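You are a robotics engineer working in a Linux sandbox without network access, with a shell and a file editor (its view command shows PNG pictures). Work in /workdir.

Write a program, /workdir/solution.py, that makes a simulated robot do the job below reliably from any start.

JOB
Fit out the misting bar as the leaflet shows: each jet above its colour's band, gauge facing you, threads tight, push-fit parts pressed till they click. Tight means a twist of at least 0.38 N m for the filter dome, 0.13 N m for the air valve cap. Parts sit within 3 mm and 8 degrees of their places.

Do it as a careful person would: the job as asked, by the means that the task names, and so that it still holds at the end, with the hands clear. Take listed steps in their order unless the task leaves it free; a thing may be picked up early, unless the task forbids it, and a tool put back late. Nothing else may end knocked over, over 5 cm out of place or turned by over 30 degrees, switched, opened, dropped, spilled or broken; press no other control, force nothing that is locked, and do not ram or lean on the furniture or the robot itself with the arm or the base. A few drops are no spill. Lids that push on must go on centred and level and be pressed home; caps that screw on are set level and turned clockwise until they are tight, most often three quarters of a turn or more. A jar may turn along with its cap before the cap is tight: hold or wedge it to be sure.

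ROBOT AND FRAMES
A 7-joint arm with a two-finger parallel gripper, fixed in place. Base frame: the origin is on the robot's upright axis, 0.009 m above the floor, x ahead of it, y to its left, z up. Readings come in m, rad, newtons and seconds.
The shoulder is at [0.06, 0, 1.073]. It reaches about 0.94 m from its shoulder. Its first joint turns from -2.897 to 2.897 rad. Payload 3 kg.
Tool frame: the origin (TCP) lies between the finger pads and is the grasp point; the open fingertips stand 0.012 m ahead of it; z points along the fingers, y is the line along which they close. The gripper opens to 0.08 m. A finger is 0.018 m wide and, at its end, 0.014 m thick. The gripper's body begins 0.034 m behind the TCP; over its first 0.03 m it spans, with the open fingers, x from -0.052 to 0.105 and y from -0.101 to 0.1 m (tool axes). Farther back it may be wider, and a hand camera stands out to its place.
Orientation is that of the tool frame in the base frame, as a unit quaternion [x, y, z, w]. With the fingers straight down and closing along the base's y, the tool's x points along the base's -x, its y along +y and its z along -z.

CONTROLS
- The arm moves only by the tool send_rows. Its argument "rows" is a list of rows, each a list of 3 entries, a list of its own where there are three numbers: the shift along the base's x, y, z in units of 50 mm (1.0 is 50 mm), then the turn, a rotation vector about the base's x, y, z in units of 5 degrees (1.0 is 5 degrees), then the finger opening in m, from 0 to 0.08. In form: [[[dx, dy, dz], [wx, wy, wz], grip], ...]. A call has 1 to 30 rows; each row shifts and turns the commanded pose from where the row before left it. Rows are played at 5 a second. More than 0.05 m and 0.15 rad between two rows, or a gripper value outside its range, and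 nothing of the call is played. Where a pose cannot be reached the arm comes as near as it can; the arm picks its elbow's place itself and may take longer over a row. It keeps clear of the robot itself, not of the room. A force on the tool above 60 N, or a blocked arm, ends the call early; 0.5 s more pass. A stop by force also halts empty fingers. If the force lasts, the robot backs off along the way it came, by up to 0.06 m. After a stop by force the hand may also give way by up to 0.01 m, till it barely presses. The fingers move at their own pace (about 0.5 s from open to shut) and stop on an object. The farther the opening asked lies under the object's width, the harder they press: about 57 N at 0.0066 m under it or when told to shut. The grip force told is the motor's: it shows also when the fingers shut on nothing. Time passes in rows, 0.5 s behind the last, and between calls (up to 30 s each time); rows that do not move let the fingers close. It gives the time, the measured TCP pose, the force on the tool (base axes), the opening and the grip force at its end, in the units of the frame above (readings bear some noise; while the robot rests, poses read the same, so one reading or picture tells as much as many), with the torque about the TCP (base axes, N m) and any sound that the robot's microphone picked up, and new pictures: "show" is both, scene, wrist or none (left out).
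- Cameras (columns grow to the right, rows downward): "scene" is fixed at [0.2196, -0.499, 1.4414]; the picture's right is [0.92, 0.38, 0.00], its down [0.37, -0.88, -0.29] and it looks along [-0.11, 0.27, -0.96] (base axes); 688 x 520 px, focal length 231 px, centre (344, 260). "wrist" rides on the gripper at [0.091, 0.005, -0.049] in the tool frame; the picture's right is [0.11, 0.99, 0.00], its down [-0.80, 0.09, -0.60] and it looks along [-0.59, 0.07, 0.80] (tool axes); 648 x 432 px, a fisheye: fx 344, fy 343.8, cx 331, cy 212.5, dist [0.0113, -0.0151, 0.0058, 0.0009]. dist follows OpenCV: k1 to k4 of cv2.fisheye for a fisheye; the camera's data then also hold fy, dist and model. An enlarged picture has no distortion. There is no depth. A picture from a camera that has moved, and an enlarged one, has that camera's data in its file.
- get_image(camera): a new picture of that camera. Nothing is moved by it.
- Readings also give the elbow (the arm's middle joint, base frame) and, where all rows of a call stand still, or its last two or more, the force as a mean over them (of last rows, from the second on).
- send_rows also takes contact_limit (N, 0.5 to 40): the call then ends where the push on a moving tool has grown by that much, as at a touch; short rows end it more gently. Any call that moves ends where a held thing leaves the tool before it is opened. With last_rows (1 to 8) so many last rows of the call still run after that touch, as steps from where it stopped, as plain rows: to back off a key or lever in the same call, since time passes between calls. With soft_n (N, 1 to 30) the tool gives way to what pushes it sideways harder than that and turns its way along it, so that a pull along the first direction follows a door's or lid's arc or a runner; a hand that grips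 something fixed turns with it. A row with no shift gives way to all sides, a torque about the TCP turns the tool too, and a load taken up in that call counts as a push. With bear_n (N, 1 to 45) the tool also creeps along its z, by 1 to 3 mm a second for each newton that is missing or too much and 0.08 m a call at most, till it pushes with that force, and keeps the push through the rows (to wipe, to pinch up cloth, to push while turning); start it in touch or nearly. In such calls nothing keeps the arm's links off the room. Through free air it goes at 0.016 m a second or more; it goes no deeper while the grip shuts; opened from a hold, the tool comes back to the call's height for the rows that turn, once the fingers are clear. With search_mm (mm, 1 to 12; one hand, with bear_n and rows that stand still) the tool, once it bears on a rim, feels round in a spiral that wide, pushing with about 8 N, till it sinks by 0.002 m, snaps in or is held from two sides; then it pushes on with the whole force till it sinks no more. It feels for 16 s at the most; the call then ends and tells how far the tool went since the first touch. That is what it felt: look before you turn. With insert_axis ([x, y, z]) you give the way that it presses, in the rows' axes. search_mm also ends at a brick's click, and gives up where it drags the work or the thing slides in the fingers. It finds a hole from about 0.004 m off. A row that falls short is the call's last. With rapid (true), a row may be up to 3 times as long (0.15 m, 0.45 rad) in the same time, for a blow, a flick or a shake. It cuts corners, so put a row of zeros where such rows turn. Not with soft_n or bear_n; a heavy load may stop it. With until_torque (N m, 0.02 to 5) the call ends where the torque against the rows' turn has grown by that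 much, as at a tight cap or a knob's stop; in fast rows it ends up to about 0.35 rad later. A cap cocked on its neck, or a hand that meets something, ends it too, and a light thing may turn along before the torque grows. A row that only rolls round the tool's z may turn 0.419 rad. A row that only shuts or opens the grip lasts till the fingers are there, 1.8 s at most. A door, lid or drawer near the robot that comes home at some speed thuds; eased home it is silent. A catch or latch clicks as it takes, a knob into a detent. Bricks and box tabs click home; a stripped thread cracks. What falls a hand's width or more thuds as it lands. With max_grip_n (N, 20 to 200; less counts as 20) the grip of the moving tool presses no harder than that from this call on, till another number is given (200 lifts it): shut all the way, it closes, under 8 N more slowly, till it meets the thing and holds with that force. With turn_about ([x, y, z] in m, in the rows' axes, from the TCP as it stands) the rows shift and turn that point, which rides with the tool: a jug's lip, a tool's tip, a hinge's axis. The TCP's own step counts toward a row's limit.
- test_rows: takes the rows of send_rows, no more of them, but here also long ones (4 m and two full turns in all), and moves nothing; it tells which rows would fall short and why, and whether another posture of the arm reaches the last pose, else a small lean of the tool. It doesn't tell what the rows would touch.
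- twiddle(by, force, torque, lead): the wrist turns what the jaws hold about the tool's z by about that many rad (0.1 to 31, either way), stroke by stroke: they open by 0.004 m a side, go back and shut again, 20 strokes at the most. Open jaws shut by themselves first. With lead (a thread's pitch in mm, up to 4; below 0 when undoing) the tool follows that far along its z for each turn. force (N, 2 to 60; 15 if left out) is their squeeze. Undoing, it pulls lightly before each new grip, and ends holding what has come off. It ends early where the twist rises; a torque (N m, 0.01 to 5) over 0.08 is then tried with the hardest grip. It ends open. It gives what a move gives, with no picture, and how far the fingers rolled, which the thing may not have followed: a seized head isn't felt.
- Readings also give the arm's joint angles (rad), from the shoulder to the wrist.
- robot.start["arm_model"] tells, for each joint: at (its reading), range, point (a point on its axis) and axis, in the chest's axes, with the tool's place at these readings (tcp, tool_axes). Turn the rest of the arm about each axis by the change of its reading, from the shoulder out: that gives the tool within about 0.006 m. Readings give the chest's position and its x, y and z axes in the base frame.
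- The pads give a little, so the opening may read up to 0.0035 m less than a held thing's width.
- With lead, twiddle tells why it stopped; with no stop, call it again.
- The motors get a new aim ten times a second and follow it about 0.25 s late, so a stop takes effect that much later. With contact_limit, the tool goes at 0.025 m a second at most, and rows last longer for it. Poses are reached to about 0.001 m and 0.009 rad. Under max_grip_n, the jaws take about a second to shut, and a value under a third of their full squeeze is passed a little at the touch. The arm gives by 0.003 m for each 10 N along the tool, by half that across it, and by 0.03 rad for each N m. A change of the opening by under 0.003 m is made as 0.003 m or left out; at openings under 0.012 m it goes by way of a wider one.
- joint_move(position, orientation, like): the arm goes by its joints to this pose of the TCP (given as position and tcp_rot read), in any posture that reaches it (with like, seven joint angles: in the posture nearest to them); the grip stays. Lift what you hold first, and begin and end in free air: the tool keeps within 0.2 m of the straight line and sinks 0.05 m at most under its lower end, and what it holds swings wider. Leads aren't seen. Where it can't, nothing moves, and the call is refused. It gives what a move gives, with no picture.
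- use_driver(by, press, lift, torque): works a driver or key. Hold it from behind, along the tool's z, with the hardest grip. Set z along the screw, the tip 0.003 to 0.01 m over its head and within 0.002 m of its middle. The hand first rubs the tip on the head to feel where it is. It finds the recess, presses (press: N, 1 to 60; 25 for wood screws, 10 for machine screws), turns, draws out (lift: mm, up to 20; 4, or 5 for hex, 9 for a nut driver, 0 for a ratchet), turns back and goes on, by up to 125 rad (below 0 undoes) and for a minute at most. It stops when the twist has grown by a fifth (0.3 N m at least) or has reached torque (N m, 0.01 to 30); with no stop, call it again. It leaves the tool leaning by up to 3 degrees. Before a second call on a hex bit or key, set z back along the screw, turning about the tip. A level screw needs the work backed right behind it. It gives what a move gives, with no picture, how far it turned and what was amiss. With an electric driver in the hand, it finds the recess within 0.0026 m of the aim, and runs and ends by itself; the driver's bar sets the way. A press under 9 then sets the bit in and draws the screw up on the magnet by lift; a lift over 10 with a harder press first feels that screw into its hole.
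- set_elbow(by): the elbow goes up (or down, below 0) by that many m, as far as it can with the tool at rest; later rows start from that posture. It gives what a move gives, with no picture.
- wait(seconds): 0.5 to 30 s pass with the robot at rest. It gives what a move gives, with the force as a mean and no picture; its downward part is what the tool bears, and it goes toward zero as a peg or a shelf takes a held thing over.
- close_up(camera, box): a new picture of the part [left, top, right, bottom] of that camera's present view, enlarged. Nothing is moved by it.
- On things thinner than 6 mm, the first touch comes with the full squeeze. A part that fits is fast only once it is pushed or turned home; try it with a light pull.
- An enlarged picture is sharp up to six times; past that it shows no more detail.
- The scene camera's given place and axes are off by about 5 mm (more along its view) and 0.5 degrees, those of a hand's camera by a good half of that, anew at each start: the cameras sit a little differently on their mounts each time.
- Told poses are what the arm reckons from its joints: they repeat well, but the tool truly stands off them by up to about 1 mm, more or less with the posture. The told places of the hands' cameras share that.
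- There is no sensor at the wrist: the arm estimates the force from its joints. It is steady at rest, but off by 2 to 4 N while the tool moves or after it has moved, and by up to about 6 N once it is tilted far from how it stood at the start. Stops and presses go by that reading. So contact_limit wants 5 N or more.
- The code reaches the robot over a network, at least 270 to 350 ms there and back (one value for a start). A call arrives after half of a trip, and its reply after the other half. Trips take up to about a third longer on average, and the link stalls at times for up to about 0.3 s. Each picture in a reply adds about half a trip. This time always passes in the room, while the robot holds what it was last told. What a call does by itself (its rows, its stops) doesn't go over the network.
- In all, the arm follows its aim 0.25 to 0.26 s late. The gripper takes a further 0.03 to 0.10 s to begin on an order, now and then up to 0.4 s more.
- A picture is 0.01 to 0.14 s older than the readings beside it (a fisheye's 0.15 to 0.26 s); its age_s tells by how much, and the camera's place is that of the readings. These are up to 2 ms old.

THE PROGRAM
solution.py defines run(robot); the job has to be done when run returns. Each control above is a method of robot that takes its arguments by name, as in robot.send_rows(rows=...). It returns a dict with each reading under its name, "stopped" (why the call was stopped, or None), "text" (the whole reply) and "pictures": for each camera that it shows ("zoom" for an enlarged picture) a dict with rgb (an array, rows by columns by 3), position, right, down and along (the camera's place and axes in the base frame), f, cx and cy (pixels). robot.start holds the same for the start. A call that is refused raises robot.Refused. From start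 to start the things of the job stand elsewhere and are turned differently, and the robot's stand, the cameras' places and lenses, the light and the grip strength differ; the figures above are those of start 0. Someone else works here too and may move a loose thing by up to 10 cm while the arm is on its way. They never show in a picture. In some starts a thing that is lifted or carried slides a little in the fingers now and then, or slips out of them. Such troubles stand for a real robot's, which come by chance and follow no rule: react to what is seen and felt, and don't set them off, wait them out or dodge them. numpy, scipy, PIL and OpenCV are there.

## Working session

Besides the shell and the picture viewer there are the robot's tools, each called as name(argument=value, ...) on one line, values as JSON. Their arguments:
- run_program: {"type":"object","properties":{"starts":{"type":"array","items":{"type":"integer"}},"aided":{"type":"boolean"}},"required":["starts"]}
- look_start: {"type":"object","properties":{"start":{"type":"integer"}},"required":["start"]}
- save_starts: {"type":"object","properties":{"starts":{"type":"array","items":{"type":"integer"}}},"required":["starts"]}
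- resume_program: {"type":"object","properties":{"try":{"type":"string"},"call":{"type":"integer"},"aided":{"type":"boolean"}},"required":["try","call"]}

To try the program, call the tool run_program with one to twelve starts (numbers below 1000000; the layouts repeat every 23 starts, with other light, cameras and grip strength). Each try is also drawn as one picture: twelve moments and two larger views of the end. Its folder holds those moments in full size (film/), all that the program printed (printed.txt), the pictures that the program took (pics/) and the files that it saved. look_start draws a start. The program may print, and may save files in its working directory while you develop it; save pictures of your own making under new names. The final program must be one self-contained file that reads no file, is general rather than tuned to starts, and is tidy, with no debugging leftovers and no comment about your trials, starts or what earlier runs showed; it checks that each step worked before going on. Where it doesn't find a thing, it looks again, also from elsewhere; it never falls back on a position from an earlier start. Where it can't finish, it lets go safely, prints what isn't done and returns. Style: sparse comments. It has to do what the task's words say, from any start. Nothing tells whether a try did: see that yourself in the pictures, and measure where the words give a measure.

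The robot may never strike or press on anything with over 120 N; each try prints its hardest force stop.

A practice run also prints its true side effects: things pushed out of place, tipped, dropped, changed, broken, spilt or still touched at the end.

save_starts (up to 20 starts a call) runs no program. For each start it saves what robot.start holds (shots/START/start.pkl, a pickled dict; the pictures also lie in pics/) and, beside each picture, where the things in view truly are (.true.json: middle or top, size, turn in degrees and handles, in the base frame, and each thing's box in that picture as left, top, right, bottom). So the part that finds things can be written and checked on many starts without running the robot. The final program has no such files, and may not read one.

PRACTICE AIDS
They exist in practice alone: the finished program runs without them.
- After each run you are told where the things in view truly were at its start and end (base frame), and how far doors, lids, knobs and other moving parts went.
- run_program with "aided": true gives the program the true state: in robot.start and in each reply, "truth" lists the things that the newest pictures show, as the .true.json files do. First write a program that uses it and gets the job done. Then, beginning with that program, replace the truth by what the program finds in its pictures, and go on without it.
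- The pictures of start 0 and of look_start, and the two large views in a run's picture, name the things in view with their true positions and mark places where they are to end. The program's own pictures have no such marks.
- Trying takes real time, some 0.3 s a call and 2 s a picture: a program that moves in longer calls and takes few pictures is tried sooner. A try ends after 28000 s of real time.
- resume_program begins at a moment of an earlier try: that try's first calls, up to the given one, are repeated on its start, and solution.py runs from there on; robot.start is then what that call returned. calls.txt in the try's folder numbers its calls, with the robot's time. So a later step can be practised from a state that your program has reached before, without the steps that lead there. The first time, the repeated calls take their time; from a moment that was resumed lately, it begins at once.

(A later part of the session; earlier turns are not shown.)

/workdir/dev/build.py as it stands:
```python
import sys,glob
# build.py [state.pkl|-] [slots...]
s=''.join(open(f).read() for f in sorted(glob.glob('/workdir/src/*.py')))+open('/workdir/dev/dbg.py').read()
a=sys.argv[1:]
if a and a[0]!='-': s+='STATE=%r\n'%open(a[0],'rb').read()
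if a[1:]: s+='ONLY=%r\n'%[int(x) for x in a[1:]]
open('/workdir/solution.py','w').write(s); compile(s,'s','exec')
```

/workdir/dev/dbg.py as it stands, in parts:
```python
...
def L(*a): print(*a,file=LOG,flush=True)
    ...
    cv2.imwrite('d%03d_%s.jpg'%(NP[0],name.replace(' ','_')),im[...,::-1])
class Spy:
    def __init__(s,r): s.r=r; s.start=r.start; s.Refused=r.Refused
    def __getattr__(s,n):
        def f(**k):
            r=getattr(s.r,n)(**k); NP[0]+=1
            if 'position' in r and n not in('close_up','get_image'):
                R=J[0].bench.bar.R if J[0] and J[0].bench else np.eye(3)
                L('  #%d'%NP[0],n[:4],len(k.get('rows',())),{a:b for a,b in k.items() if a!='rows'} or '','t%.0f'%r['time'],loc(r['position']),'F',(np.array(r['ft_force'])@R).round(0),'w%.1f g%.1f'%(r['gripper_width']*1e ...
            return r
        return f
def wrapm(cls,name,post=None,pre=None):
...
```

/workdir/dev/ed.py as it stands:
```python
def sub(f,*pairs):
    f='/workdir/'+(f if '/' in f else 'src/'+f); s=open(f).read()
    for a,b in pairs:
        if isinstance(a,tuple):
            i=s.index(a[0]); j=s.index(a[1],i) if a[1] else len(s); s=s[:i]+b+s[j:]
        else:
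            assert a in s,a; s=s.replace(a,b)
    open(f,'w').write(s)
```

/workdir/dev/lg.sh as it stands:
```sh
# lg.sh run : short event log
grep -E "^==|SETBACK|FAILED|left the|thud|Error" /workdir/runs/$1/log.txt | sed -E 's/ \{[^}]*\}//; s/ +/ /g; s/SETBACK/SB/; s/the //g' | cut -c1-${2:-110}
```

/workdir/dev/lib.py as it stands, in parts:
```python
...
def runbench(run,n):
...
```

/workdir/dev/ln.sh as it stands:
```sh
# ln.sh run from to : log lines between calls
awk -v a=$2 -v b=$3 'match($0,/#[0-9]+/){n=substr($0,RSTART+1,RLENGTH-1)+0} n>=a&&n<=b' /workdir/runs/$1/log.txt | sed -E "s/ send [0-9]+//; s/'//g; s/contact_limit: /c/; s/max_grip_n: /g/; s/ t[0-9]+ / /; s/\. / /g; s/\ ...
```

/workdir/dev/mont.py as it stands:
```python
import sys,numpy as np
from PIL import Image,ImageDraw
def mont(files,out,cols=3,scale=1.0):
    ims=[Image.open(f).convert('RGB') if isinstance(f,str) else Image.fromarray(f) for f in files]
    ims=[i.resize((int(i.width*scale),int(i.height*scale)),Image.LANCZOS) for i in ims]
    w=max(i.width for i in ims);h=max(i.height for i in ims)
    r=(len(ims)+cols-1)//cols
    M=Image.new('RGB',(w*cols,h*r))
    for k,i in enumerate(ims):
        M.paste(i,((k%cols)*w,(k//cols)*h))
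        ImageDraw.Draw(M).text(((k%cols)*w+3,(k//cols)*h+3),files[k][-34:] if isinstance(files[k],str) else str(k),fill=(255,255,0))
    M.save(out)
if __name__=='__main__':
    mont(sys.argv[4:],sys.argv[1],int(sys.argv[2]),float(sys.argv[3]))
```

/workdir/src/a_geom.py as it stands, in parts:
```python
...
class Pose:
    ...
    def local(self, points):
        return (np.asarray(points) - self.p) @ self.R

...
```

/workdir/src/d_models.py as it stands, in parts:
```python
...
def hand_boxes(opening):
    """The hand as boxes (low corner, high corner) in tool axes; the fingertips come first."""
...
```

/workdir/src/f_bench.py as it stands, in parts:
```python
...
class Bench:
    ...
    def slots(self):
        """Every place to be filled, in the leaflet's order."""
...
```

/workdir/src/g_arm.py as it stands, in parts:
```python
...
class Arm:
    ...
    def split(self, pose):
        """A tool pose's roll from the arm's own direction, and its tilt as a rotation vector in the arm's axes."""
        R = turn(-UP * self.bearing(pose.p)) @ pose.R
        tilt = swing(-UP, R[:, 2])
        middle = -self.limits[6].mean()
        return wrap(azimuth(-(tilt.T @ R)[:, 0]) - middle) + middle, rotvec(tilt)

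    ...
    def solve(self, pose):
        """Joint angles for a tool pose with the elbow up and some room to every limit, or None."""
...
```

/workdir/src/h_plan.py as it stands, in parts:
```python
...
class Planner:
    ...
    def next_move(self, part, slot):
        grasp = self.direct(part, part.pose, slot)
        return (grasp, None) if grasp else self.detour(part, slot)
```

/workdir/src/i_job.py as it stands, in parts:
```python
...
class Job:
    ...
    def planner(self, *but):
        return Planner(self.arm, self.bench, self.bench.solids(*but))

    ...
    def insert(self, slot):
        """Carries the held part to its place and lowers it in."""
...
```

View /tmp/m.png

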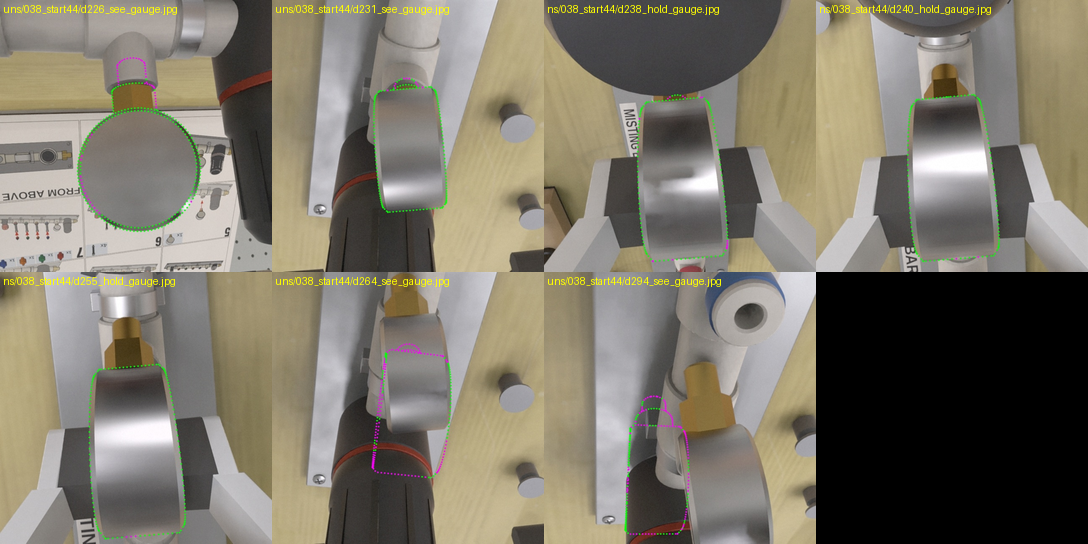

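```bash
cd /workdir; sh dev/lg.sh 038_start36 90 | head -30; grep -n "blue jet" runs/038_start36/log.txt | sed -E 's/ +/ /g' | head -12 | cut -c1-130; echo; sh dev/lg.sh 038_start40 130 | head -20; grep -iE "force|60 N" runs/038_start40/log.txt | cut -c1-200
```

```text
SB sight blue jet is not where it was expected
== #57 slot 0 float [ 511. -100.8 -0.4] tilt 1.1 az -143
== #71 slot 1 ring [-179.2 -226.5 24.3] tilt 1.4 az -136
== #91 slot 1 ring [-132.8 -0.9 62.5] tilt 12.7 az 124
== #112 slot 2 cartridge [ 7.7 -140.6 0.3] tilt 0.1 az -121
== #126 slot 3 cap [422.1 -67.9 -1.6] tilt 3.2 az -144
== #140 slot 3 cap [255.5 -0.1 72.7] tilt 0.1 az 72
== #148 slot 4 dome [-163.4 -84.4 23.9] tilt 90.1 az -122
== #163 slot 4 dome [-133.2 -1.1 66.2] tilt 1.8 az 120
== #171 slot 5 gauge [-280. -75.3 9.4] tilt 89.7 az -93
== #187 slot 5 gauge [-64. -0.2 46.3] tilt 0.2 az 154
== #206 slot 6 riser [ 155.3 -185.4 5. ] tilt 0.1 az -13
== #226 slot 7 riser [ 211.1 -165.5 5.2] tilt 0.2 az 157
== #248 slot 8 riser [ 266.8 -145.7 4.8] tilt 0.3 az 176
== #266 slot 9 riser [ 321.7 -124.6 5. ] tilt 0.3 az -20
== #285 slot 10 blue jet None
SB advance there is no room to grip blue jet
== #292 slot 10 blue jet [110.3 -28.4 14.3] tilt 90.3 az 148
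SB advance there is no room to grip blue jet
== #297 slot 10 blue jet [110.5 -28.2 14.4] tilt 90.3 az 148
SB advance there is no room to grip blue jet
== #318 slot 10 blue jet [110.3 -28.1 14.4] tilt 90.2 az 148
SB advance there is no room to grip blue jet
== #323 slot 10 blue jet [110.5 -28.1 14.2] tilt 90.4 az 148
SB advance there is no room to grip blue jet
== #328 slot 10 blue jet [110.6 -28.1 14.7] tilt 90.4 az 148
SB advance there is no room to grip blue jet
== #349 slot 10 blue jet [110.2 -28.4 14.4] tilt 90.2 az 148
SB advance there is no room to grip blue jet
== #354 slot 10 blue jet [110.5 -28. 14.1] tilt 90.4 az 148
30: sight#47 blue jet 0.95 [111.7 -31.8 15.8] tilt 89.9 az 141 moved [ 1.4 -0.3 1.2]
37:SETBACK sight the blue jet is not where it was expected
38: sight#54 blue jet 0.31 [ 95.5 -21.1 16. ] tilt 88.0 az -28 moved [-40.8 27.4 0.2]
309:== #285 slot 10 blue jet None
312: sight#289 blue jet 0.94 [110.3 -28.4 14.3] tilt 90.3 az 148 moved [ 0.2 -0.6 -0.4]
313:SETBACK advance there is no room to grip the blue jet
317:== #292 slot 10 blue jet [110.3 -28.4 14.3] tilt 90.3 az 148
319: sight#294 blue jet 0.94 [110.5 -28.2 14.4] tilt 90.3 az 148 moved [0.2 0.2 0.1]
320:SETBACK advance there is no room to grip the blue jet
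324:== #297 slot 10 blue jet [110.5 -28.2 14.4] tilt 90.3 az 148
326: sight#299 blue jet 0.95 [110.3 -28.1 14.4] tilt 90.2 az 148 moved [-0.2 0.1 0. ]
327:SETBACK advance there is no room to grip the blue jet

SB sight green jet is not where it was expected
== #52 slot 0 float [ 575.4 -112. -0.1] tilt 1.2 az -140
 #61 send 30 t155 [ 574.1 -112.4 133.3] F [ 0. 2. -1.] w6.8 g0.0 stopped in row 5: held thing left tool 
SB check_hold float has slipped out of fingers
== #65 slot 0 float None
== #78 slot 0 float [ 447.6 -132.2 10.5] tilt 90.0 az -24
== #92 slot 1 ring [-205.8 -186.9 26.2] tilt 1.5 az -159
== #120 slot 2 cartridge [ 38.5 -160.4 0.4] tilt 0.1 az -111
== #134 slot 3 cap [410.4 -52.3 -1.1] tilt 1.1 az -123
== #148 slot 3 cap [275. -0. 78.] tilt 0.6 az 170
== #156 slot 4 dome [-120.7 -109.4 25. ] tilt 90.1 az 48
SB advance fingers met something on their way down
== #164 slot 4 dome [-120.8 -110.1 25.8] tilt 90.9 az 48
SB advance fingers met something on their way down
== #172 slot 4 dome [-120.8 -110.1 26. ] tilt 91.0 az 48
SB advance fingers met something on their way down
== #198 slot 4 dome [-120.8 -110. 25.8] tilt 91.0 az 48
SB advance fingers met something on their way down
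== #206 slot 4 dome [-121. -110.3 25.9] tilt 91.0 az 48
SB advance fingers met something on their way down
  #153 twid 0 {'by': 20, 'force': 35, 'lead': 2.5, 'torque': 0.35} t411 [275.1   0.9  88.7] F [-1.  0. -1.] w61.6 g0.2 the twist at the wrist rose to the torque asked for  13.038
  #219 send 10 {'contact_limit': 9} t556 [-93.2 -79.9  36.4] F [ 1. -2. -1.] w66.6 g0.1 stopped in row 9: the force on the tool passed its limit at 60 N (the readings are from after the stop)  
```

```bash
cd /workdir; sh dev/ln.sh 038_start40 156 164 | cut -c1-125; grep "contact_limit': 9" runs/038_start40/log.txt | tail -9 | sed -E 's/ \{[^}]*\}//; s/ +/ /g' | cut -c1-90; sh dev/ln.sh 038_start40 56 62 | cut -c1-125; sh dev/ln.sh 038_start36 45 55 | cut -c1-125
cat > /tmp/t.py <<'EOF'
import sys; sys.path.insert(0,'/workdir/dev')
from lib import *
B,A=runbench('038_start40',164)
J=Job.__new__(Job); J.arm,J.bench,J.slots=A,B,B.slots()
p=B.parts[4]; P=J.planner(p); g,rest=P.next_move(p,J.slots[4])
print(g.cost,B.bar.local(g.tool.p),B.bar.R.T@g.tool.R,g.opening,rest,A.solve(g.tool),B.mm)
for i,(lo,hi) in enumerate(hand_boxes(g.opening)):
    c=g.tool(np.array(list(product(*zip(lo,hi))))); c=B.bar.local(c); print(i,c[np.argmin(c[:,2])])
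print(B.leaflet and (B.bar.local(B.leaflet[0].p),B.leaflet[1]))
EOF
python /tmp/t.py; ls runs/038_start40/film
```

```text
 seat#156 cap 0.99 [275 0 72.3] tilt 0.5 az -41 moved [0.2 0 0.6]
FILLED cap
== #156 slot 4 dome [-120.7 -109.4 25 ] tilt 90.1 az 48
 #157 [-94.9 -80 83.4] F [-0 -2 0] w66.6 g0.1 
 #158 [-94.7 -79.9 83.5] F [-0 -1 0] w66.6 g0.1 
 sight#159 dome 0.94 [-120.8 -110.1 25.8] tilt 90.9 az 48 moved [-0.1 -0.7 0.8]
 #160 [-94.4 -80.3 71.6] F [-0 -2 -1] w66.6 g0.1 
 #161 {c9} [-95.6 -80.4 36.4] F [ 1 -2 -1] w66.6 g0.0 TOUCH 
SB advance fingers met something on their way down
 #162 [-95.5 -80.2 36.4] F [ 1 -2 -0] w66.6 g0.0 
 #163 {g200} [-95.5 -80.2 36.4] F [ 1 -2 -1] w66.6 g0.2 
 #164 {c20} [-95 -80.4 68 ] F [ 1 -2 -2] w66.6 g0.0 
== #164 slot 4 dome [-120.8 -110.1 25.8] tilt 90.9 az 48
 #211 send 10 t540 [-95.5 -79.7 36.5] F [-0. -2. 0.] w66.6 g0.1 TOUCH 
 #219 send 10 t556 [-93.2 -79.9 36.4] F [ 1. -2. -1.] w66.6 g0.1 stopped in row 9: the for
 #245 send 10 t618 [-94.9 -79. 36.2] F [ 1. -1. -0.] w66.6 g0.1 TOUCH 
 #253 send 11 t634 [-94.6 -78.7 36.2] F [ 1. -1. 1.] w66.6 g0.0 TOUCH 
 #261 send 10 t649 [-94.7 -79.1 36.1] F [ 0. -1. -0.] w66.6 g0.1 TOUCH 
 #287 send 11 t711 [-94.9 -79.3 36.3] F [-1. -1. 2.] w66.6 g0.1 TOUCH 
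 #295 send 10 t727 [-94.7 -79.7 36.2] F [ 0. -2. -0.] w66.6 g0.1 TOUCH 
 #303 send 10 t743 [-94.6 -78.4 36.2] F [ 1. -1. -1.] w66.6 g0.1 TOUCH 
 #329 send 10 t805 [-94.8 -79.3 39.3] F [ 0. -3. 0.] w66.6 g0.1 TOUCH 
 sight#56 float 1.00 [ 574.6 -112.4 -0 ] tilt 0.4 az -134 moved [-0.8 -0.4 0.1]
 #57 [ 574.1 -112.3 70.1] F [ 2 -1 -1] w37.4 g0.1 
 #58 {c9} [ 574.1 -112.6 39.3] F [-0 -1 -1] w37.4 g0.2 
 #59 {g25} [ 574 -112.8 39.2] F [ 0 -1 -0] w20.0 g22.1 
 #60 {c40} [ 574.5 -112.4 62.9] F [ 1 -0 -1] w20.0 g22.9 
 #61 [ 574.1 -112.4 133.3] F [ 0 2 -1] w6.8 g0.0 stopped in row 5: held thing left tool 
 #62 [274.6 -0.9 129 ] F [ 1 1 -2] w0.0 g34.9 
SB check_hold float has slipped out of fingers
 #45 [360.1 -35.6 107.7] F [1 0 1] w29.1 g0.1 
 #46 [ 97.8 -28.4 66 ] F [0 0 0] w0.0 g33.0 
 sight#47 blue jet 0.95 [111.7 -31.8 15.8] tilt 89.9 az 141 moved [ 1.4 -0.3 1.2]
 #48 [ 97.9 -28.2 84.5] F [-0 -0 0] w0.0 g32.6 
 #49 [ 99.4 -28.7 66.5] F [0 0 1] w0.0 g32.9 
 #50 {c6} [ 99.6 -28.3 36.4] F [-1 1 1] w0.0 g32.7 TOUCH 
 #51 [ 99.4 -28.5 36.2] F [0 0 4] w0.0 g32.4 
 #52 {c14} [124 -46 33.5] F [0 2 1] w0.0 g32.0 
 #53 [124.2 -45.3 78.8] F [0 1 1] w0.0 g32.6 
SB sight blue jet is not where it was expected
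 sight#54 blue jet 0.31 [ 95.5 -21.1 16 ] tilt 88.0 az -28 moved [-40.8 27.4 0.2]
 #55 [124.2 -45.3 78.7] F [-0 1 1] w0.0 g32.2 
0.7200513143501618 [-0.0937 -0.0805  0.0276] [[ 0.5171  0.7378  0.4339]
 [ 0.5652 -0.675   0.4742]
 [ 0.6428  0.     -0.766 ]] 0.06684540286552623 <lib.Pose object at 0x7f71af703950> [ 1.3719  0.7814 -0.3481  1.8767 -1.0713  0.4576 -0.9811] 0.0010569087664706062
0 [-0.0685 -0.1024  0.0126]
1 [-0.1278 -0.0482  0.0126]
2 [-0.0724 -0.1141  0.0254]
3 [-0.1402 -0.0521  0.0254]
4 [-0.0751 -0.1215  0.0324]
5 [-0.1495 -0.0534  0.0324]
6 [-0.1932 -0.0396  0.0422]
7 [-0.2077 -0.051   0.053 ]
8 [-0.1511 -0.1195  0.0257]
9 [-0.0934 -0.0505  0.1038]
10 [-0.0827 -0.0388  0.1315]
11 [-0.115  -0.089   0.0912]
12 [-0.1896 -0.1171  0.0655]
13 [-0.2095 -0.1241  0.0721]
14 [-0.2259 -0.1242  0.0667]
15 [-0.2443 -0.1236  0.0592]
16 [-0.2409 -0.1495  0.1103]
(array([-0.1776,  0.1614,  0.    ]), np.float64(0.424))
00_0s.png
01_27s.png
02_63s.png
03_107s.png
04_135s.png
05_171s.png
06_235s.png
07_290s.png
08_411s.png
09_508s.png
10_669s.png
11_816s.png
```

```bash
cd /workdir; for f in runs/03[58]_*/log.txt; do grep -B7 -A4 "contact_limit': 14" $f | grep -E "sight#|limit': (6|14)" | sed -E "s/ send [0-9]+//; s/'//g; s/contact_limit: /c/; s/ t[0-9]+ / /; s/ +/ /g" | cut -c1-105 | sed "s/^/$(echo $f | cut -d/ -f2 | cut -c10-)/"; done; sh dev/lg.sh 038_start45 80 | grep -E "jet|SB"
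```

```text
23 sight#49 red jet 0.98 [135.5 70.8 8.2] tilt 89.7 az -35 moved [ 0. -0.2 0.9]
23 #51 {c6} [149.6 62. 29.2] F [-1. 1. 1.] w0.0 g22.9 TOUCH 
23 #53 {c14} [141.5 77.7 33. ] F [ 2. 1. 10.] w0.0 g22.5 
23 sight#55 red jet 0.97 [140.2 84.2 8.2] tilt 89.7 az -32 moved [12.1 -2.8 0. ]
25 sight#35 spreader 0.77 [-99.7 -28.3 7.4] tilt 0.3 az 116 moved [ 0.2 0.4 -0.4]
25 #38 {c6} [-96.8 -34.5 38.3] F [ 1. -0. 3.] w0.0 g36.2 TOUCH 
25 #40 {c14} [-90.4 -45.4 38.3] F [1. 3. 6.] w0.0 g36.3 
25 sight#42 spreader 0.81 [-93.7 -39.2 7.3] tilt 0.2 az 106 moved [-0.3 0. -0.1]
25 sight#44 spreader 0.82 [-93.5 -39.2 7.5] tilt 0.2 az 123 moved [0.2 0. 0.2]
30 sight#37 red jet 0.97 [176.1 -22.3 15.9] tilt 89.7 az -35 moved [0.5 0.2 0.4]
30 #39 {c6} [187.4 -35. 38.5] F [-0. -0. 1.] w0.0 g37.5 TOUCH 
30 #41 {c14} [187.6 -40.6 39.1] F [-4. 4. 5.] w0.0 g37.4 
30 sight#43 red jet 0.94 [176.3 -24.9 16.5] tilt 89.6 az -35 moved [0.2 1.9 0.6]
30 sight#60 red jet 0.95 [176.3 -24.8 16.3] tilt 89.8 az -35 moved [ 0. 0.1 -0.2]
30 #63 {c6} [189. -33.1 37.1] F [-1. 1. 7.] w0.0 g41.9 
30 #65 {c14} [191.1 -35.2 37.5] F [-7. 5. 12.] w0.0 g41.7 
30 sight#67 red jet 0.95 [180.6 -28.2 15.7] tilt 90.0 az -34 moved [ 2.3 -1.8 -0.6]
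30 sight#69 red jet 0.94 [180.8 -28.4 16.1] tilt 90.4 az -34 moved [ 0.2 -0.2 0.4]
36 sight#47 blue jet 0.95 [111.7 -31.8 15.8] tilt 89.9 az 141 moved [ 1.4 -0.3 1.2]
36 #50 {c6} [ 99.6 -28.3 36.4] F [-1. 1. 1.] w0.0 g32.7 TOUCH 
36 #52 {c14} [124. -46. 33.5] F [0. 2. 1.] w0.0 g32.0 
36 sight#54 blue jet 0.31 [ 95.5 -21.1 16. ] tilt 88.0 az -28 moved [-40.8 27.4 0.2]
44 sight#35 spreader 0.98 [-204.9 -0.3 -0.3] tilt 0.6 az -83 moved [-0.5 -0.5 0. ]
44 #37 {c6} [-206.8 10.2 31.9] F [ 1. -0. 2.] w0.0 g33.5 TOUCH 
44 #39 {c14} [-236.5 -22.6 31.8] F [ 2. -0. 6.] w0.0 g33.8 
44 sight#41 spreader 0.87 [-234.4 -34.9 0. ] tilt 0.3 az -165 moved [ 0.2 -2.6 0.3]
44 sight#43 spreader 0.92 [-234.3 -34.7 0.2] tilt 0.4 az -176 moved [0.1 0.2 0.2]
45 sight#35 blue jet 0.79 [ 88.1 -96.5 8.1] tilt 90.3 az 156 moved [ 0. -0.2 0.3]
45 #38 {c6} [ 73.7 -91.4 31. ] F [-2. -3. -0.] w0.0 g32.2 TOUCH 
45 #40 {c14} [ 57.4 -82.8 35.5] F [-3. -3. 0.] w0.0 g32.7 TOUCH 
45 sight#42 blue jet 0.98 [ 87.6 -87.8 8.7] tilt 89.8 az 167 moved [15.2 -1.5 0.6]
45 sight#59 blue jet 0.90 [ 87.4 -86.5 6.4] tilt 89.1 az 168 moved [-0.2 1.3 -2.3]
45 #61 {c6} [ 78.1 -82.4 32.5] F [-1. -2. 2.] w0.0 g32.3 TOUCH 
45 #63 {c14} [ 33.2 -81.1 29.9] F [-0. -2. -2.] w0.0 g31.9 
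45 sight#65 blue jet 0.00 [ 42.6 -83.9 6.5] tilt 89.5 az 171 moved [0.4 0.5 0.1]
45 sight#291 blue jet 0.97 [ 92.4 -86.3 7.6] tilt 89.6 az 169 moved [0. 0.4 0. ]
45 sight#293 blue jet 0.97 [ 92. -86.5 8.2] tilt 90.1 az 169 moved [-0.4 -0.2 0.6]
45 #295 {c6} [ 76. -83.3 29.1] F [-1. -1. 0.] w0.0 g32.0 TOUCH 
45 #297 {c14} [ 44.3 -81. 31. ] F [ 0. -3. 4.] w0.0 g32.9 TOUCH 
45 sight#299 blue jet 0.98 [ 65.8 -84.3 8.6] tilt 89.8 az 169 moved [5.5 0. 0.4]
SB sight blue jet is not where it was expected
== #286 slot 10 blue jet None
== #299 slot 10 blue jet [ 65.8 -84.3 8.6] tilt 89.8 az 169
== #310 slot 10 blue jet [ 1.1 -229.2 9.1] tilt 90.0 az 169
== #338 slot 11 orange jet [255.8 -51.3 7.3] tilt 90.4 az -130
== #350 slot 11 orange jet [ 354.5 -165.6 9.1] tilt 90.0 az -70
== #367 slot 12 green jet [ 217.3 -260.1 8.3] tilt 91.2 az 148
== #378 slot 12 green jet [ 359.5 -242.4 9.1] tilt 90.0 az 88
== #395 slot 13 red jet [346.2 -97.1 9.1] tilt 90.0 az -33
SB sight red jet is not where it was expected
== #401 slot 13 red jet None
== #414 slot 13 red jet [ 373.6 -121. 9.1] tilt 90.0 az -0
```

```bash
cd /workdir; for r in 28 30 35; do grep -B3 -A1 "did not get through" runs/038_start$r/log.txt | sed -E "s/'//g; s/ +/ /g" | cut -c1-100 | head -24; done; sh dev/lg.sh 038_start25 100 | grep -B1 -A2 SB
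```

```text
== #163 slot 4 dome [ -64.7 -235.5 26.6] tilt 89.4 az -120
 #164 send 30 t412 [ -32.2 -231.8 130.7] F [-1. 1. -0.] w67.4 g0.1 
 #165 send 10 t414 [ -81.7 -268.3 130.8] F [ 1. 3. -0.] w67.4 g0.1 
SETBACK advance the arm did not get through (out of reach)
 #166 send 2 t415 [ -81.9 -268.3 130.7] F [ 1. 3. -0.] w67.4 g0.0 
--
 #178 send 2 {max_grip_n: 200} t444 [ -87.2 -274.7 29.2] F [1. 3. 1.] w52.9 g65.9 
 #179 send 6 {contact_limit: 40} t446 [ -87.5 -275.2 53. ] F [-1. 1. -3.] w52.9 g65.9 
 #180 send 30 t448 [ -87.7 -274.8 121. ] F [-2. -0. -2.] w52.9 g65.4 
SETBACK advance the arm did not get through (out of reach)
 #181 send 2 t449 [ -87.7 -274.9 120.8] F [-1. -1. -2.] w52.9 g65.9 
FILLED green jet
== #414 slot 13 red jet [ -12.9 -131.4 8.5] tilt 90.0 az -34
 #415 send 30 t998 [ 57. -86.9 178.2] F [-0. 2. -3.] w44.5 g0.1 
SETBACK advance the arm did not get through (out of reach)
 #416 send 2 t999 [ 57.2 -86.8 178.2] F [-1. 2. -4.] w44.5 g0.0 
--
 #425 send 15 t1015 [ 53.3 -189.5 288.3] F [-1. 1. -1.] w44.5 g0.1 
== #425 slot 13 red jet [ -12.9 -131.4 8.5] tilt 90.0 az -34
 #426 send 30 t1020 [ 26.4 -163.4 161.1] F [-1. -1. -0.] w44.5 g0.1 
SETBACK advance the arm did not get through (out of reach)
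 #427 send 2 t1021 [ 26.3 -163.4 161.3] F [-2. -0. -2.] w44.5 g0.0 
FILLED orange jet
== #375 slot 12 green jet [ 72.3 -112.9 6.7] tilt 89.3 az -163
 #376 send 30 t870 [ 58.4 -69.7 173.9] F [-2. 0. 0.] w45.2 g0.1 
SETBACK advance the arm did not get through (out of reach)
 #377 send 2 t871 [ 58.7 -69.5 174. ] F [-2. 0. 0.] w45.2 g0.0 
== #171 slot 5 gauge [-180.8 -152.1 8.7] tilt 90.3 az 135
SB sight gauge is not where it was expected
== #176 slot 5 gauge None
SB advance gauge does not go into its place
== #286 slot 5 gauge [ 3.1 -102.1 12.8] tilt 90.0 az -35
== #331 slot 5 gauge [-63.8 0.3 47.2] tilt 1.2 az 161
--
== #473 slot 11 orange jet [ 74.2 -120.6 8.4] tilt 90.0 az -87
SB advance orange jet has missed its place
== #498 slot 11 orange jet [ 16.6 -98.2 8.5] tilt 90.0 az -30
SB advance orange jet has missed its place
== #523 slot 11 orange jet [ 16.7 -98.2 8.5] tilt 90.0 az -30
== #543 slot 12 green jet [ 126. -258.7 5.9] tilt 85.9 az -60
== #564 slot 13 red jet [116.4 -53.1 7.1] tilt 91.0 az -151
SB advance fingers did not get red jet
== #572 slot 13 red jet [115.7 -52.3 8.5] tilt 90.0 az -151
== #586 slot 13 red jet [ 69.5 -136.5 8.4] tilt 90.0 az -69
```

```bash
cd /workdir; cat > /tmp/e1.py <<'EOF'
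import sys; sys.path.insert(0,'/workdir/dev')
from ed import sub
sub('dev/dbg.py',("            return r\n        return f","""                X={a:b for a,b in r.items() if a not in KNOWN}
                if X: L('   extra',X,'q',np.array(r['joint angles']))
            return r
        return f"""),("class Spy:","KNOWN='time|position|tcp_rot|ft_force|mean force|torque|gripper_width|grip_force|joint angles|elbow|chest position|chest axes|fingers rolled|strokes|stopped|text|pictures|heard'.split('|')\nclass Spy:"))
EOF
python /tmp/e1.py; python dev/build.py runs/038_start28/s163.pkl 4; grep "mouth#" runs/038_start28/log.txt | sed -E 's/ +/ /g' | cut -c1-100
```

```text
 mouth#59 [ 0.33 0.64 -0.08] q [ 0.12 0.51 0.02 1.92 -0.02 0.71 -0.02]
 mouth#121 [-0.15 0.29 -0.29] q [ 0.51 0.52 0.33 2.1 -0.31 0.56 0.09]
 mouth#135 [ 0. -0.08 -0.21] q [ 0.47 0.39 0.38 2.12 -0.23 0.67 0.06]
 mouth#150 [ 0.52 0.88 -0.24] q [ 0.07 0.55 0.07 1.92 -0.06 0.67 0.02]
 mouth#208 [-0.22 -0.19 -0.09] q [-0.39 1.29 1.54 2.01 -1.33 1.43 0.73]
 mouth#230 [ 0.32 -0.17 0.13] q [-0.17 0.58 0.9 2.14 -0.69 0.74 -0.99]
 mouth#250 [ 0.18 -0.32 0.26] q [-0.17 0.44 0.77 2.17 -0.48 0.7 0.24]
 mouth#270 [ 0.13 -0.25 0.16] q [-0.23 0.43 0.7 2.15 -0.43 0.7 0.34]
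 mouth#287 [ 0.29 0.11 -0.02] q [-0.29 0.45 0.65 2.1 -0.41 0.72 0.21]
 mouth#305 [0.1 0.18 0.28] q [-0.32 0.48 0.58 2.02 -0.39 0.74 0.33]
 mouth#334 [0.77 0.25 0.22] q [ 1.83 0.68 -1.09 2.56 0.05 -0.31 0.88]
 mouth#372 [ 0.28 0.04 -0.04] q [-0.88 0.88 1.24 2.52 0.22 -0.23 -1.37]
 mouth#392 [0.48 0.35 0.11] q [-0.53 0.56 0.6 2.37 -1. -0.37 0.1 ]
 mouth#424 [0.43 0.61 0.14] q [-0.39 0.5 0.42 2.38 -0.68 -0.43 0.04]
 mouth#448 [ 0.29 0.19 -0.25] q [-0.45 0.49 1.08 2.15 -0.6 0.83 0.31]
 mouth#467 [0.5 0.14 0.13] q [-0.51 0.47 1.01 2.13 -0.55 0.82 0.42]
 mouth#487 [ 0.31 0.19 -0.08] q [-0.58 0.5 0.97 2.08 -0.55 0.85 0.29]
 mouth#511 [ 0.28 0.3 -0.22] q [-0.78 0.47 0.95 2.25 -1.11 0.36 0.88]
```

resume_program(try="038_start28", call=163)

```text
start 28: the program ran to its end; ended at 621 s after 59 calls; force stops 0; side effects: the hand isn't clear of mb bowl; picture: runs/039_start28/film.png
truly, at the start (base frame, m): seal ring middle [0.236, 0.414, 0.762], turned 1.0 degrees; valve float middle [0.705, -0.029, 0.753], turned -30.0 degrees; mesh cartridge middle [0.412, 0.301, 0.766], turned 119.0 degrees; filter dome middle [0.257, 0.231, 0.76], turned -86.0 degrees; air valve cap middle [0.797, -0.128, 0.747], turned 127.0 degrees; small pressure gauge middle [0.335, 0.332, 0.769], turned -96.0 degrees; mist riser middle [0.514, 0.133, 0.781], turned 48.0 degrees; mist riser middle [0.547, 0.077, 0.781], turned 23.0 degrees; mist riser middle [0.58, 0.021, 0.781], turned 65.0 degrees; mist riser middle [0.613, -0.035, 0.781], turned 82.0 degrees; blue jet middle [0.763, -0.058, 0.742], turned -169.0 degrees; orange jet middle [0.567, -0.144, 0.742], turned -73.0 degrees; green jet middle [0.504, 0.28, 0.751], turned 65.0 degrees; red jet middle [0.441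, -0.011, 0.742], turned -19.0 degrees; mist spreader middle [0.459, 0.217, 0.743], turned 28.0 degrees; mist spreader middle [0.397, 0.028, 0.743], turned 101.0 degrees
truly, at the end (base frame, m): seal ring middle [0.439, 0.434, 0.798], turned -23.0 degrees; filter dome middle [0.439, 0.434, 0.835], turned -63.0 degrees; small pressure gauge middle [0.335, 0.332, 0.769], turned -96.0 degrees; mist riser middle [0.514, 0.133, 0.781], turned 48.0 degrees; green jet middle [0.319, 0.515, 0.742], turned -85.0 degrees; mist spreader middle [0.459, 0.217, 0.743], turned 28.0 degrees; mist spreader middle [0.384, 0.55, 0.743], turned -176.0 degrees; mist spreader middle [0.395, 0.386, 0.743], turned 115.0 degrees; gauge block middle [0.273, 0.409, 0.751], turned -9.0 degrees; leaflet middle [0.755, 0.317, 0.861], turned -39.0 degrees; misting parts block middle [0.533, 0.031, 0.742], turned -59.0 degrees
the arm did not get through (out of reach)
the arm did not get through (out of reach)
the arm did not get through (out of reach)
the arm did not get through (out of reach)
the arm did not get through (out of reach)
```

```bash
cd /workdir; grep -B1 -A1 -E "extra|SETB" runs/039_start28/log.txt | sed -E 's/ +/ /g' | cut -c1-400
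```

```text
 #2 send 30 t414 [ -32.4 -231.4 130.3] F [ 1. 3. -0.] w67.4 g0.0 
 extra {"joints allow a turn about the tool's z of": [2.094, -3.491]} q [ 0.67 -0.17 0.09 2.94 -1.75 0.49 -0.15]
 #3 send 10 t416 [ -81.9 -268.7 130.4] F [ 1. 2. -1.] w67.4 g0.1 
 extra {'out of reach, approached as far as the arm can': "row 5 (row 5: the arm would meet the robot's body; short by 0.007 m and 0.07 rad)", "joints allow a turn about the tool's z of": [2.443, -1.396]} q [ 0.61 -0.26 0.44 3.03 -1.77 0.53 -0.43]
SETBACK advance the arm did not get through (out of reach)
 #4 send 2 t417 [ -82. -268.6 130.3] F [ 1. 2. -0.] w67.4 g0.1 
 extra {"joints allow a turn about the tool's z of": [2.443, -1.396]} q [ 0.61 -0.26 0.44 3.03 -1.77 0.53 -0.42]
 #5 send 2 {'max_grip_n': 200} t418 [ -82. -268.6 130.3] F [ 1. 2. -0.] w67.4 g0.1 
 extra {"joints allow a turn about the tool's z of": [2.443, -1.396]} q [ 0.61 -0.26 0.44 3.03 -1.77 0.53 -0.42]
 #6 send 8 {'contact_limit': 20} t419 [ -82. -268.6 130.3] F [ 1. 2. -1.] w67.4 g0.1 
 extra {'out of reach, approached as far as the arm can': "row 1 (row 1: the arm would meet the robot's body; short by 0.004 m and 0.0 rad)", "joints allow a turn about the tool's z of": [2.443, -0.524]} q [ 0.61 -0.26 0.44 3.03 -1.77 0.53 -0.42]
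 #7 send 30 t426 [ -1.2 -79.6 298.6] F [-1. 2. -2.] w67.4 g0.1 
 extra {"joints allow a turn about the tool's z of": [2.094, -3.665]} q [ 0.63 -0.16 -0.03 2.36 -0.01 0.94 0.01]
 #8 send 2 t427 [ -1.1 -79.7 298.6] F [-1. 2. -2.] w67.4 g0.1 
 extra {"joints allow a turn about the tool's z of": [2.094, -3.665]} q [ 0.63 -0.16 -0.03 2.36 -0.01 0.94 0.01]
 #9 send 2 {'max_grip_n': 200} t429 [ -1.1 -79.7 298.6] F [-1. 2. -2.] w67.4 g0.1 
 extra {"joints allow a turn about the tool's z of": [2.094, -3.665]} q [ 0.63 -0.16 -0.03 2.36 -0.01 0.94 0.01]
 #10 send 8 t431 [ -0.5 -78.7 329.8] F [-1. 2. 0.] w67.4 g0.1 
 extra {"joints allow a turn about the tool's z of": [2.094, -3.665]} q [ 0.63 -0.19 -0.03 2.31 -0. 1.02 0.01]
== #10 slot 4 dome [ -64.7 -235.5 26.6] tilt 89.4 az -120
 #11 send 30 t438 [ -87.3 -274. 84.8] F [-1. 0. 0.] w67.4 g0.1 
 extra {"joints allow a turn about the tool's z of": [2.269, -3.316]} q [ 0.54 -0.01 0.56 2.98 -1.95 0.71 -0.23]
 #12 send 1 t439 [ -87.1 -274. 84.9] F [-1. 0. -0.] w67.4 g0.1 
 extra {"joints allow a turn about the tool's z of": [2.269, -3.316]} q [ 0.54 -0.01 0.56 2.98 -1.95 0.71 -0.23]
 sight#13 dome 0.95 [ -64.8 -235.3 25.9] tilt 89.8 az -120 moved [-0.1 0.2 -0.7]
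 #14 send 3 t441 [ -88.1 -274.8 73.4] F [0. 3. 0.] w67.4 g0.1 
 extra {"joints allow a turn about the tool's z of": [2.269, -3.316]} q [ 0.54 0.06 0.56 2.96 -1.99 0.75 -0.19]
 #15 send 10 {'contact_limit': 9} t444 [ -87.7 -274.6 27.9] F [-0. 1. 2.] w67.4 g0.0 
 extra {"joints allow a turn about the tool's z of": [0.524, -1.222]} q [ 0.55 0.32 0.52 2.89 -2.11 0.93 -0.09]
 #16 send 2 {'max_grip_n': 200} t446 [ -87.7 -274.6 28. ] F [-0. 1. 2.] w53.4 g66.0 
 extra {"joints allow a turn about the tool's z of": [0.524, -1.222]} q [ 0.55 0.32 0.52 2.89 -2.12 0.93 -0.09]
 #17 send 6 {'contact_limit': 40} t448 [ -87.6 -274.6 52.2] F [-1. -1. -2.] w53.4 g66.0 
 extra {"joints allow a turn about the tool's z of": [2.269, -1.396]} q [ 0.54 0.18 0.55 2.93 -2.05 0.83 -0.14]
 #18 send 30 t450 [ -87.9 -274.5 122. ] F [-1. 3. -2.] w53.4 g66.1 
 extra {'out of reach, approached as far as the arm can': "row 5 (row 5: the arm would meet the robot's body; short by 0.012 m and 0.0 rad)", "joints allow a turn about the tool's z of": [2.443, -0.175]} q [ 0.55 -0.24 0.55 3.03 -1.81 0.54 -0.39]
SETBACK advance the arm did not get through (out of reach)
 #19 send 2 t451 [ -88. -274.5 121.8] F [-1. 3. -2.] w53.4 g66.0 
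 extra {"joints allow a turn about the tool's z of": [2.443, -0.175]} q [ 0.55 -0.24 0.55 3.03 -1.81 0.54 -0.39]
 #20 send 8 {'contact_limit': 20} t452 [ -88. -274.6 122.6] F [-0. 3. -2.] w53.4 g66.3 
 extra {'out of reach, approached as far as the arm can': "row 1 (row 1: the arm would meet the robot's body; short by 0.004 m and 0.0 rad)", "joints allow a turn about the tool's z of": [2.443, 0.0]} q [ 0.55 -0.24 0.55 3.03 -1.8 0.54 -0.4 ]
 #21 send 30 t459 [ -0.5 -79.5 297.7] F [-2. 0. -1.] w53.4 g65.6 
 extra {"joints allow a turn about the tool's z of": [2.094, -3.665]} q [ 0.58 -0.15 0.01 2.36 0. 0.94 -0. ]
 #22 send 2 t460 [ -0.5 -79.5 297.7] F [-2. 0. -1.] w53.4 g65.6 
 extra {"joints allow a turn about the tool's z of": [2.094, -3.665]} q [ 0.58 -0.15 0.01 2.36 0. 0.94 -0. ]
 #23 send 8 t463 [ -1.4 -78.7 329.6] F [-2. 2. -2.] w53.4 g66.3 
 extra {"joints allow a turn about the tool's z of": [2.094, -3.665]} q [ 0.58 -0.19 0.02 2.31 0. 1.03 -0. ]
 #24 send 30 t471 [-316.1 -119.4 126.5] F [ 1. 3. -0.] w53.4 g65.7 
 extra {"joints allow a turn about the tool's z of": [0.0, -5.76]} q [ 2.36 0.67 -1.17 2.41 -1.07 -0.1 1.92]
 #25 send 11 t472 [-317.1 -118.8 126.6] F [ 1. 4. -1.] w53.4 g66.0 
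 extra {'out of reach, approached as far as the arm can': "row 1 (row 1: the arm would meet the robot's body; short by 0.01 m and 0.017 rad)", "joints allow a turn about the tool's z of": [0.0, -5.76]} q [ 2.35 0.67 -1.17 2.41 -1.07 -0.1 1.92]
 #26 send 2 t474 [-317.2 -118.9 126.6] F [ 1. 4. -1.] w53.4 g65.5 
 extra {"joints allow a turn about the tool's z of": [0.0, -5.76]} q [ 2.35 0.67 -1.17 2.41 -1.07 -0.1 1.92]
 #27 send 8 {'contact_limit': 20} t476 [-317.3 -119.7 159.1] F [-1. 1. -2.] w53.4 g65.9 
 extra {"joints allow a turn about the tool's z of": [0.0, -5.585]} q [ 2.43 0.55 -1.23 2.46 -0.92 -0.02 1.7 ]
 #28 send 30 t483 [ -0.5 -80.2 330.1] F [-1. 2. -2.] w53.4 g65.6 
 extra {"joints allow a turn about the tool's z of": [1.92, -4.538]} q [ 1.99 -0.72 -1.22 2.27 -0.71 1.24 0.54]
 #29 send 4 t484 [ -0.5 -80.2 329.9] F [-1. 2. -2.] w53.4 g65.2 
 extra {"joints allow a turn about the tool's z of": [1.92, -4.538]} q [ 1.99 -0.71 -1.22 2.27 -0.71 1.24 0.54]
 #30 join 0 {'position': [0.4557, 0.2689, 1.0633], 'like': [0.595958114004131, -0.20199898396885044, 0.00023935437029939485, 2.320559981143706, 0.0017808917048806672, 1.0141356320520631, -0.003234009944953441], 'orientation': [-0.29485540887422823, 0.9555314267246177, 0.0019990197211812084, 0.003998039442362418]} t488 [ -0.1 -80.2 330. ] F [-1. 1. -1.] w53.4 g66.4 
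 #31 send 30 t495 [-314.9 -121.3 128.1] F [ 1. 1. -3.] w53.4 g65.3 
 extra {"joints allow a turn about the tool's z of": [0.0, -5.76]} q [ 0.12 0.64 1.16 2.38 -1.88 0.91 2.05]
 #32 send 11 t498 [-360.4 -127.5 64.8] F [0. 1. 1.] w53.1 g65.6 
 extra {"joints allow a turn about the tool's z of": [0.175, -6.109]} q [ 0.13 1.22 1.22 2.33 -2.32 1.37 2.07]
 #33 send 8 {'contact_limit': 7} t500 [-360.2 -127. 46.2] F [0. 2. 6.] w53.1 g65.7 
 extra {"joints allow a turn about the tool's z of": [0.175, -6.109]} q [ 0.14 1.28 1.19 2.32 -2.38 1.39 2.07]
 #34 send 2 {'max_grip_n': 200} t502 [-360. -127. 46.2] F [-1. 2. 2.] w63.3 g0.0 
 extra {"joints allow a turn about the tool's z of": [0.175, -6.109]} q [ 0.14 1.27 1.19 2.32 -2.38 1.39 2.07]
 #35 send 6 t504 [-359.9 -127.8 90.1] F [ 0. -0. -2.] w63.3 g0.1 
 extra {"joints allow a turn about the tool's z of": [0.175, -5.934]} q [ 0.09 1.22 1.28 2.36 -2.29 1.4 2.04]
== #35 slot 4 dome [-360. -125. 0.] tilt 0.0 az 90
 #36 send 3 t506 [-359.7 -127.5 106.6] F [ 1. 0. -1.] w63.3 g0.0 
 extra {"joints allow a turn about the tool's z of": [0.349, -5.934]} q [ 0.07 1.21 1.32 2.37 -2.26 1.41 2.01]
 #37 send 18 t510 [-359.7 -124.4 103. ] F [-3. 2. 1.] w67.2 g0.0 
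 extra {"joints allow a turn about the tool's z of": [1.396, -4.189]} q [ 0.04 1.36 1.41 2.07 -1.47 1.33 0.69]
 sight#38 dome 0.92 [-361.8 -126. 1.3] tilt 4.0 az -51 moved [-1.8 -1. 1.3]
 #39 send 3 t512 [-359.6 -127.4 91.3] F [-0. 2. 1.] w67.2 g0.1 
 extra {"joints allow a turn about the tool's z of": [1.222, -4.363]} q [ 0.02 1.37 1.38 2.12 -1.55 1.26 0.73]
 #40 send 10 {'contact_limit': 9} t515 [-359.3 -129.2 47.8] F [0. 1. 1.] w67.2 g0.0 
 extra {"joints allow a turn about the tool's z of": [1.222, -4.363]} q [ 0.04 1.41 1.3 2.09 -1.62 1.21 0.74]
 #41 send 2 {'max_grip_n': 200} t517 [-359.3 -129.2 47.8] F [0. 1. 2.] w51.7 g65.7 
 extra {"joints allow a turn about the tool's z of": [1.222, -4.363]} q [ 0.04 1.41 1.3 2.09 -1.62 1.21 0.74]
 #42 send 6 {'contact_limit': 40} t519 [-359.1 -129. 71.3] F [-2. 2. -2.] w51.7 g66.6 
 extra {"joints allow a turn about the tool's z of": [1.222, -4.363]} q [ 0.02 1.4 1.35 2.11 -1.58 1.25 0.74]
 #43 send 30 t526 [-145.3 0.4 183.5] F [1. 1. 1.] w51.7 g66.5 
 extra {"joints allow a turn about the tool's z of": [1.396, -4.363]} q [-0.39 1.3 1.55 2.01 -1.34 1.44 0.73]
 #44 send 2 t527 [-145.5 0.3 183.7] F [1. 1. 1.] w51.7 g66.0 
 extra {"joints allow a turn about the tool's z of": [1.396, -4.363]} q [-0.39 1.3 1.55 2.01 -1.34 1.44 0.73]
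 hold#45 dome 0.93 d [-2.59 0.1 1.84] rot [-0.63 3.33 0.02] grip [-2.59 0.1 8.3 ]
--
 #47 send 3 t529 [-145.7 -3.2 181.7] F [-0. 2. 0.] w51.7 g66.1 
 extra {"joints allow a turn about the tool's z of": [1.92, -4.363]} q [-0.42 1.3 1.55 2.06 -1.39 1.39 0.76]
 #48 send 24 {'contact_limit': 8} t535 [-144.9 -3.2 121.2] F [ 9. -5. 0.] w51.7 g65.2 TOUCH 
 extra {"joints allow a turn about the tool's z of": [1.222, -4.363], 'stopped in row 23': "the force on the tool changed by as much as was asked; the commanded pose now lies on the row's line, as far along as the tool got"} q [-0.4 1.34 1.43 2.07 -1.48 1.31 0.77]
 lowered#48: calls 1 tool-lowest [0.4 0. 6.1] allowed 7.5 lean 3
 #49 send 2 {'max_grip_n': 200} t537 [-145. -3.2 121. ] F [-0. 2. 0.] w61.9 g0.0 
 extra {"joints allow a turn about the tool's z of": [1.222, -4.363]} q [-0.4 1.34 1.43 2.07 -1.48 1.31 0.77]
 #50 send 6 t539 [-145.4 -3.4 166.1] F [-1. 2. -2.] w61.9 g0.1 
 extra {"joints allow a turn about the tool's z of": [1.222, -4.363]} q [-0.42 1.3 1.51 2.07 -1.4 1.36 0.76]
 seat#51 dome 0.93 [-146.1 -0.6 72.9] tilt 1.1 az 69 moved [-0.1 -0.6 5.8]
--
 #52 send 7 t542 [-145.9 -0.4 170.1] F [-1. 0. 1.] w69.7 g0.0 
 extra {"joints allow a turn about the tool's z of": [1.92, -4.363]} q [-0.38 1.29 1.51 2.02 -1.34 1.4 0.75]
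 #53 send 3 t543 [-145.9 -0.4 157.5] F [-0. 2. 0.] w69.7 g0.1 
 extra {"joints allow a turn about the tool's z of": [1.92, -4.363]} q [-0.38 1.31 1.5 2.02 -1.37 1.4 0.76]
 #54 send 9 {'contact_limit': 9} t546 [-146. -0.1 119.5] F [-2. 1. 1.] w69.7 g0.1 
 extra {"joints allow a turn about the tool's z of": [1.222, -4.363]} q [-0.36 1.33 1.42 2.02 -1.41 1.34 0.77]
 #55 send 2 {'max_grip_n': 200} t548 [-145.9 -0.2 119. ] F [-1. 2. 1.] w52.2 g66.2 
 extra {"joints allow a turn about the tool's z of": [1.222, -4.363]} q [-0.36 1.34 1.43 2.02 -1.42 1.35 0.77]
 #56 twid 0 {'by': 20, 'force': 35, 'lead': 2.5, 'torque': 0.8} t617 [-145.5 -0.5 112.2] F [-3. 2. 0.] w66.0 g0.1 the twist at the wrist rose to the torque asked for 15.254
 #57 send 2 {'max_grip_n': 200} t619 [-145.5 -0.5 112.3] F [-3. 2. -0.] w75.9 g0.0 
 extra {"joints allow a turn about the tool's z of": [4.189, -2.793]} q [ 0.02 0.64 0.85 2.08 -0.73 0.75 -0.98]
 #58 send 6 t621 [-145.1 -0.4 157. ] F [ 1. 1. -1.] w75.9 g0.1 
 extra {"joints allow a turn about the tool's z of": [3.491, -2.793]} q [-0.05 0.55 0.93 2.09 -0.63 0.81 -1.03]
 seat#59 dome 0.95 [-146.3 -0.6 67.2] tilt 0.6 az -4 moved [-0.3 -0.6 0.1]
```

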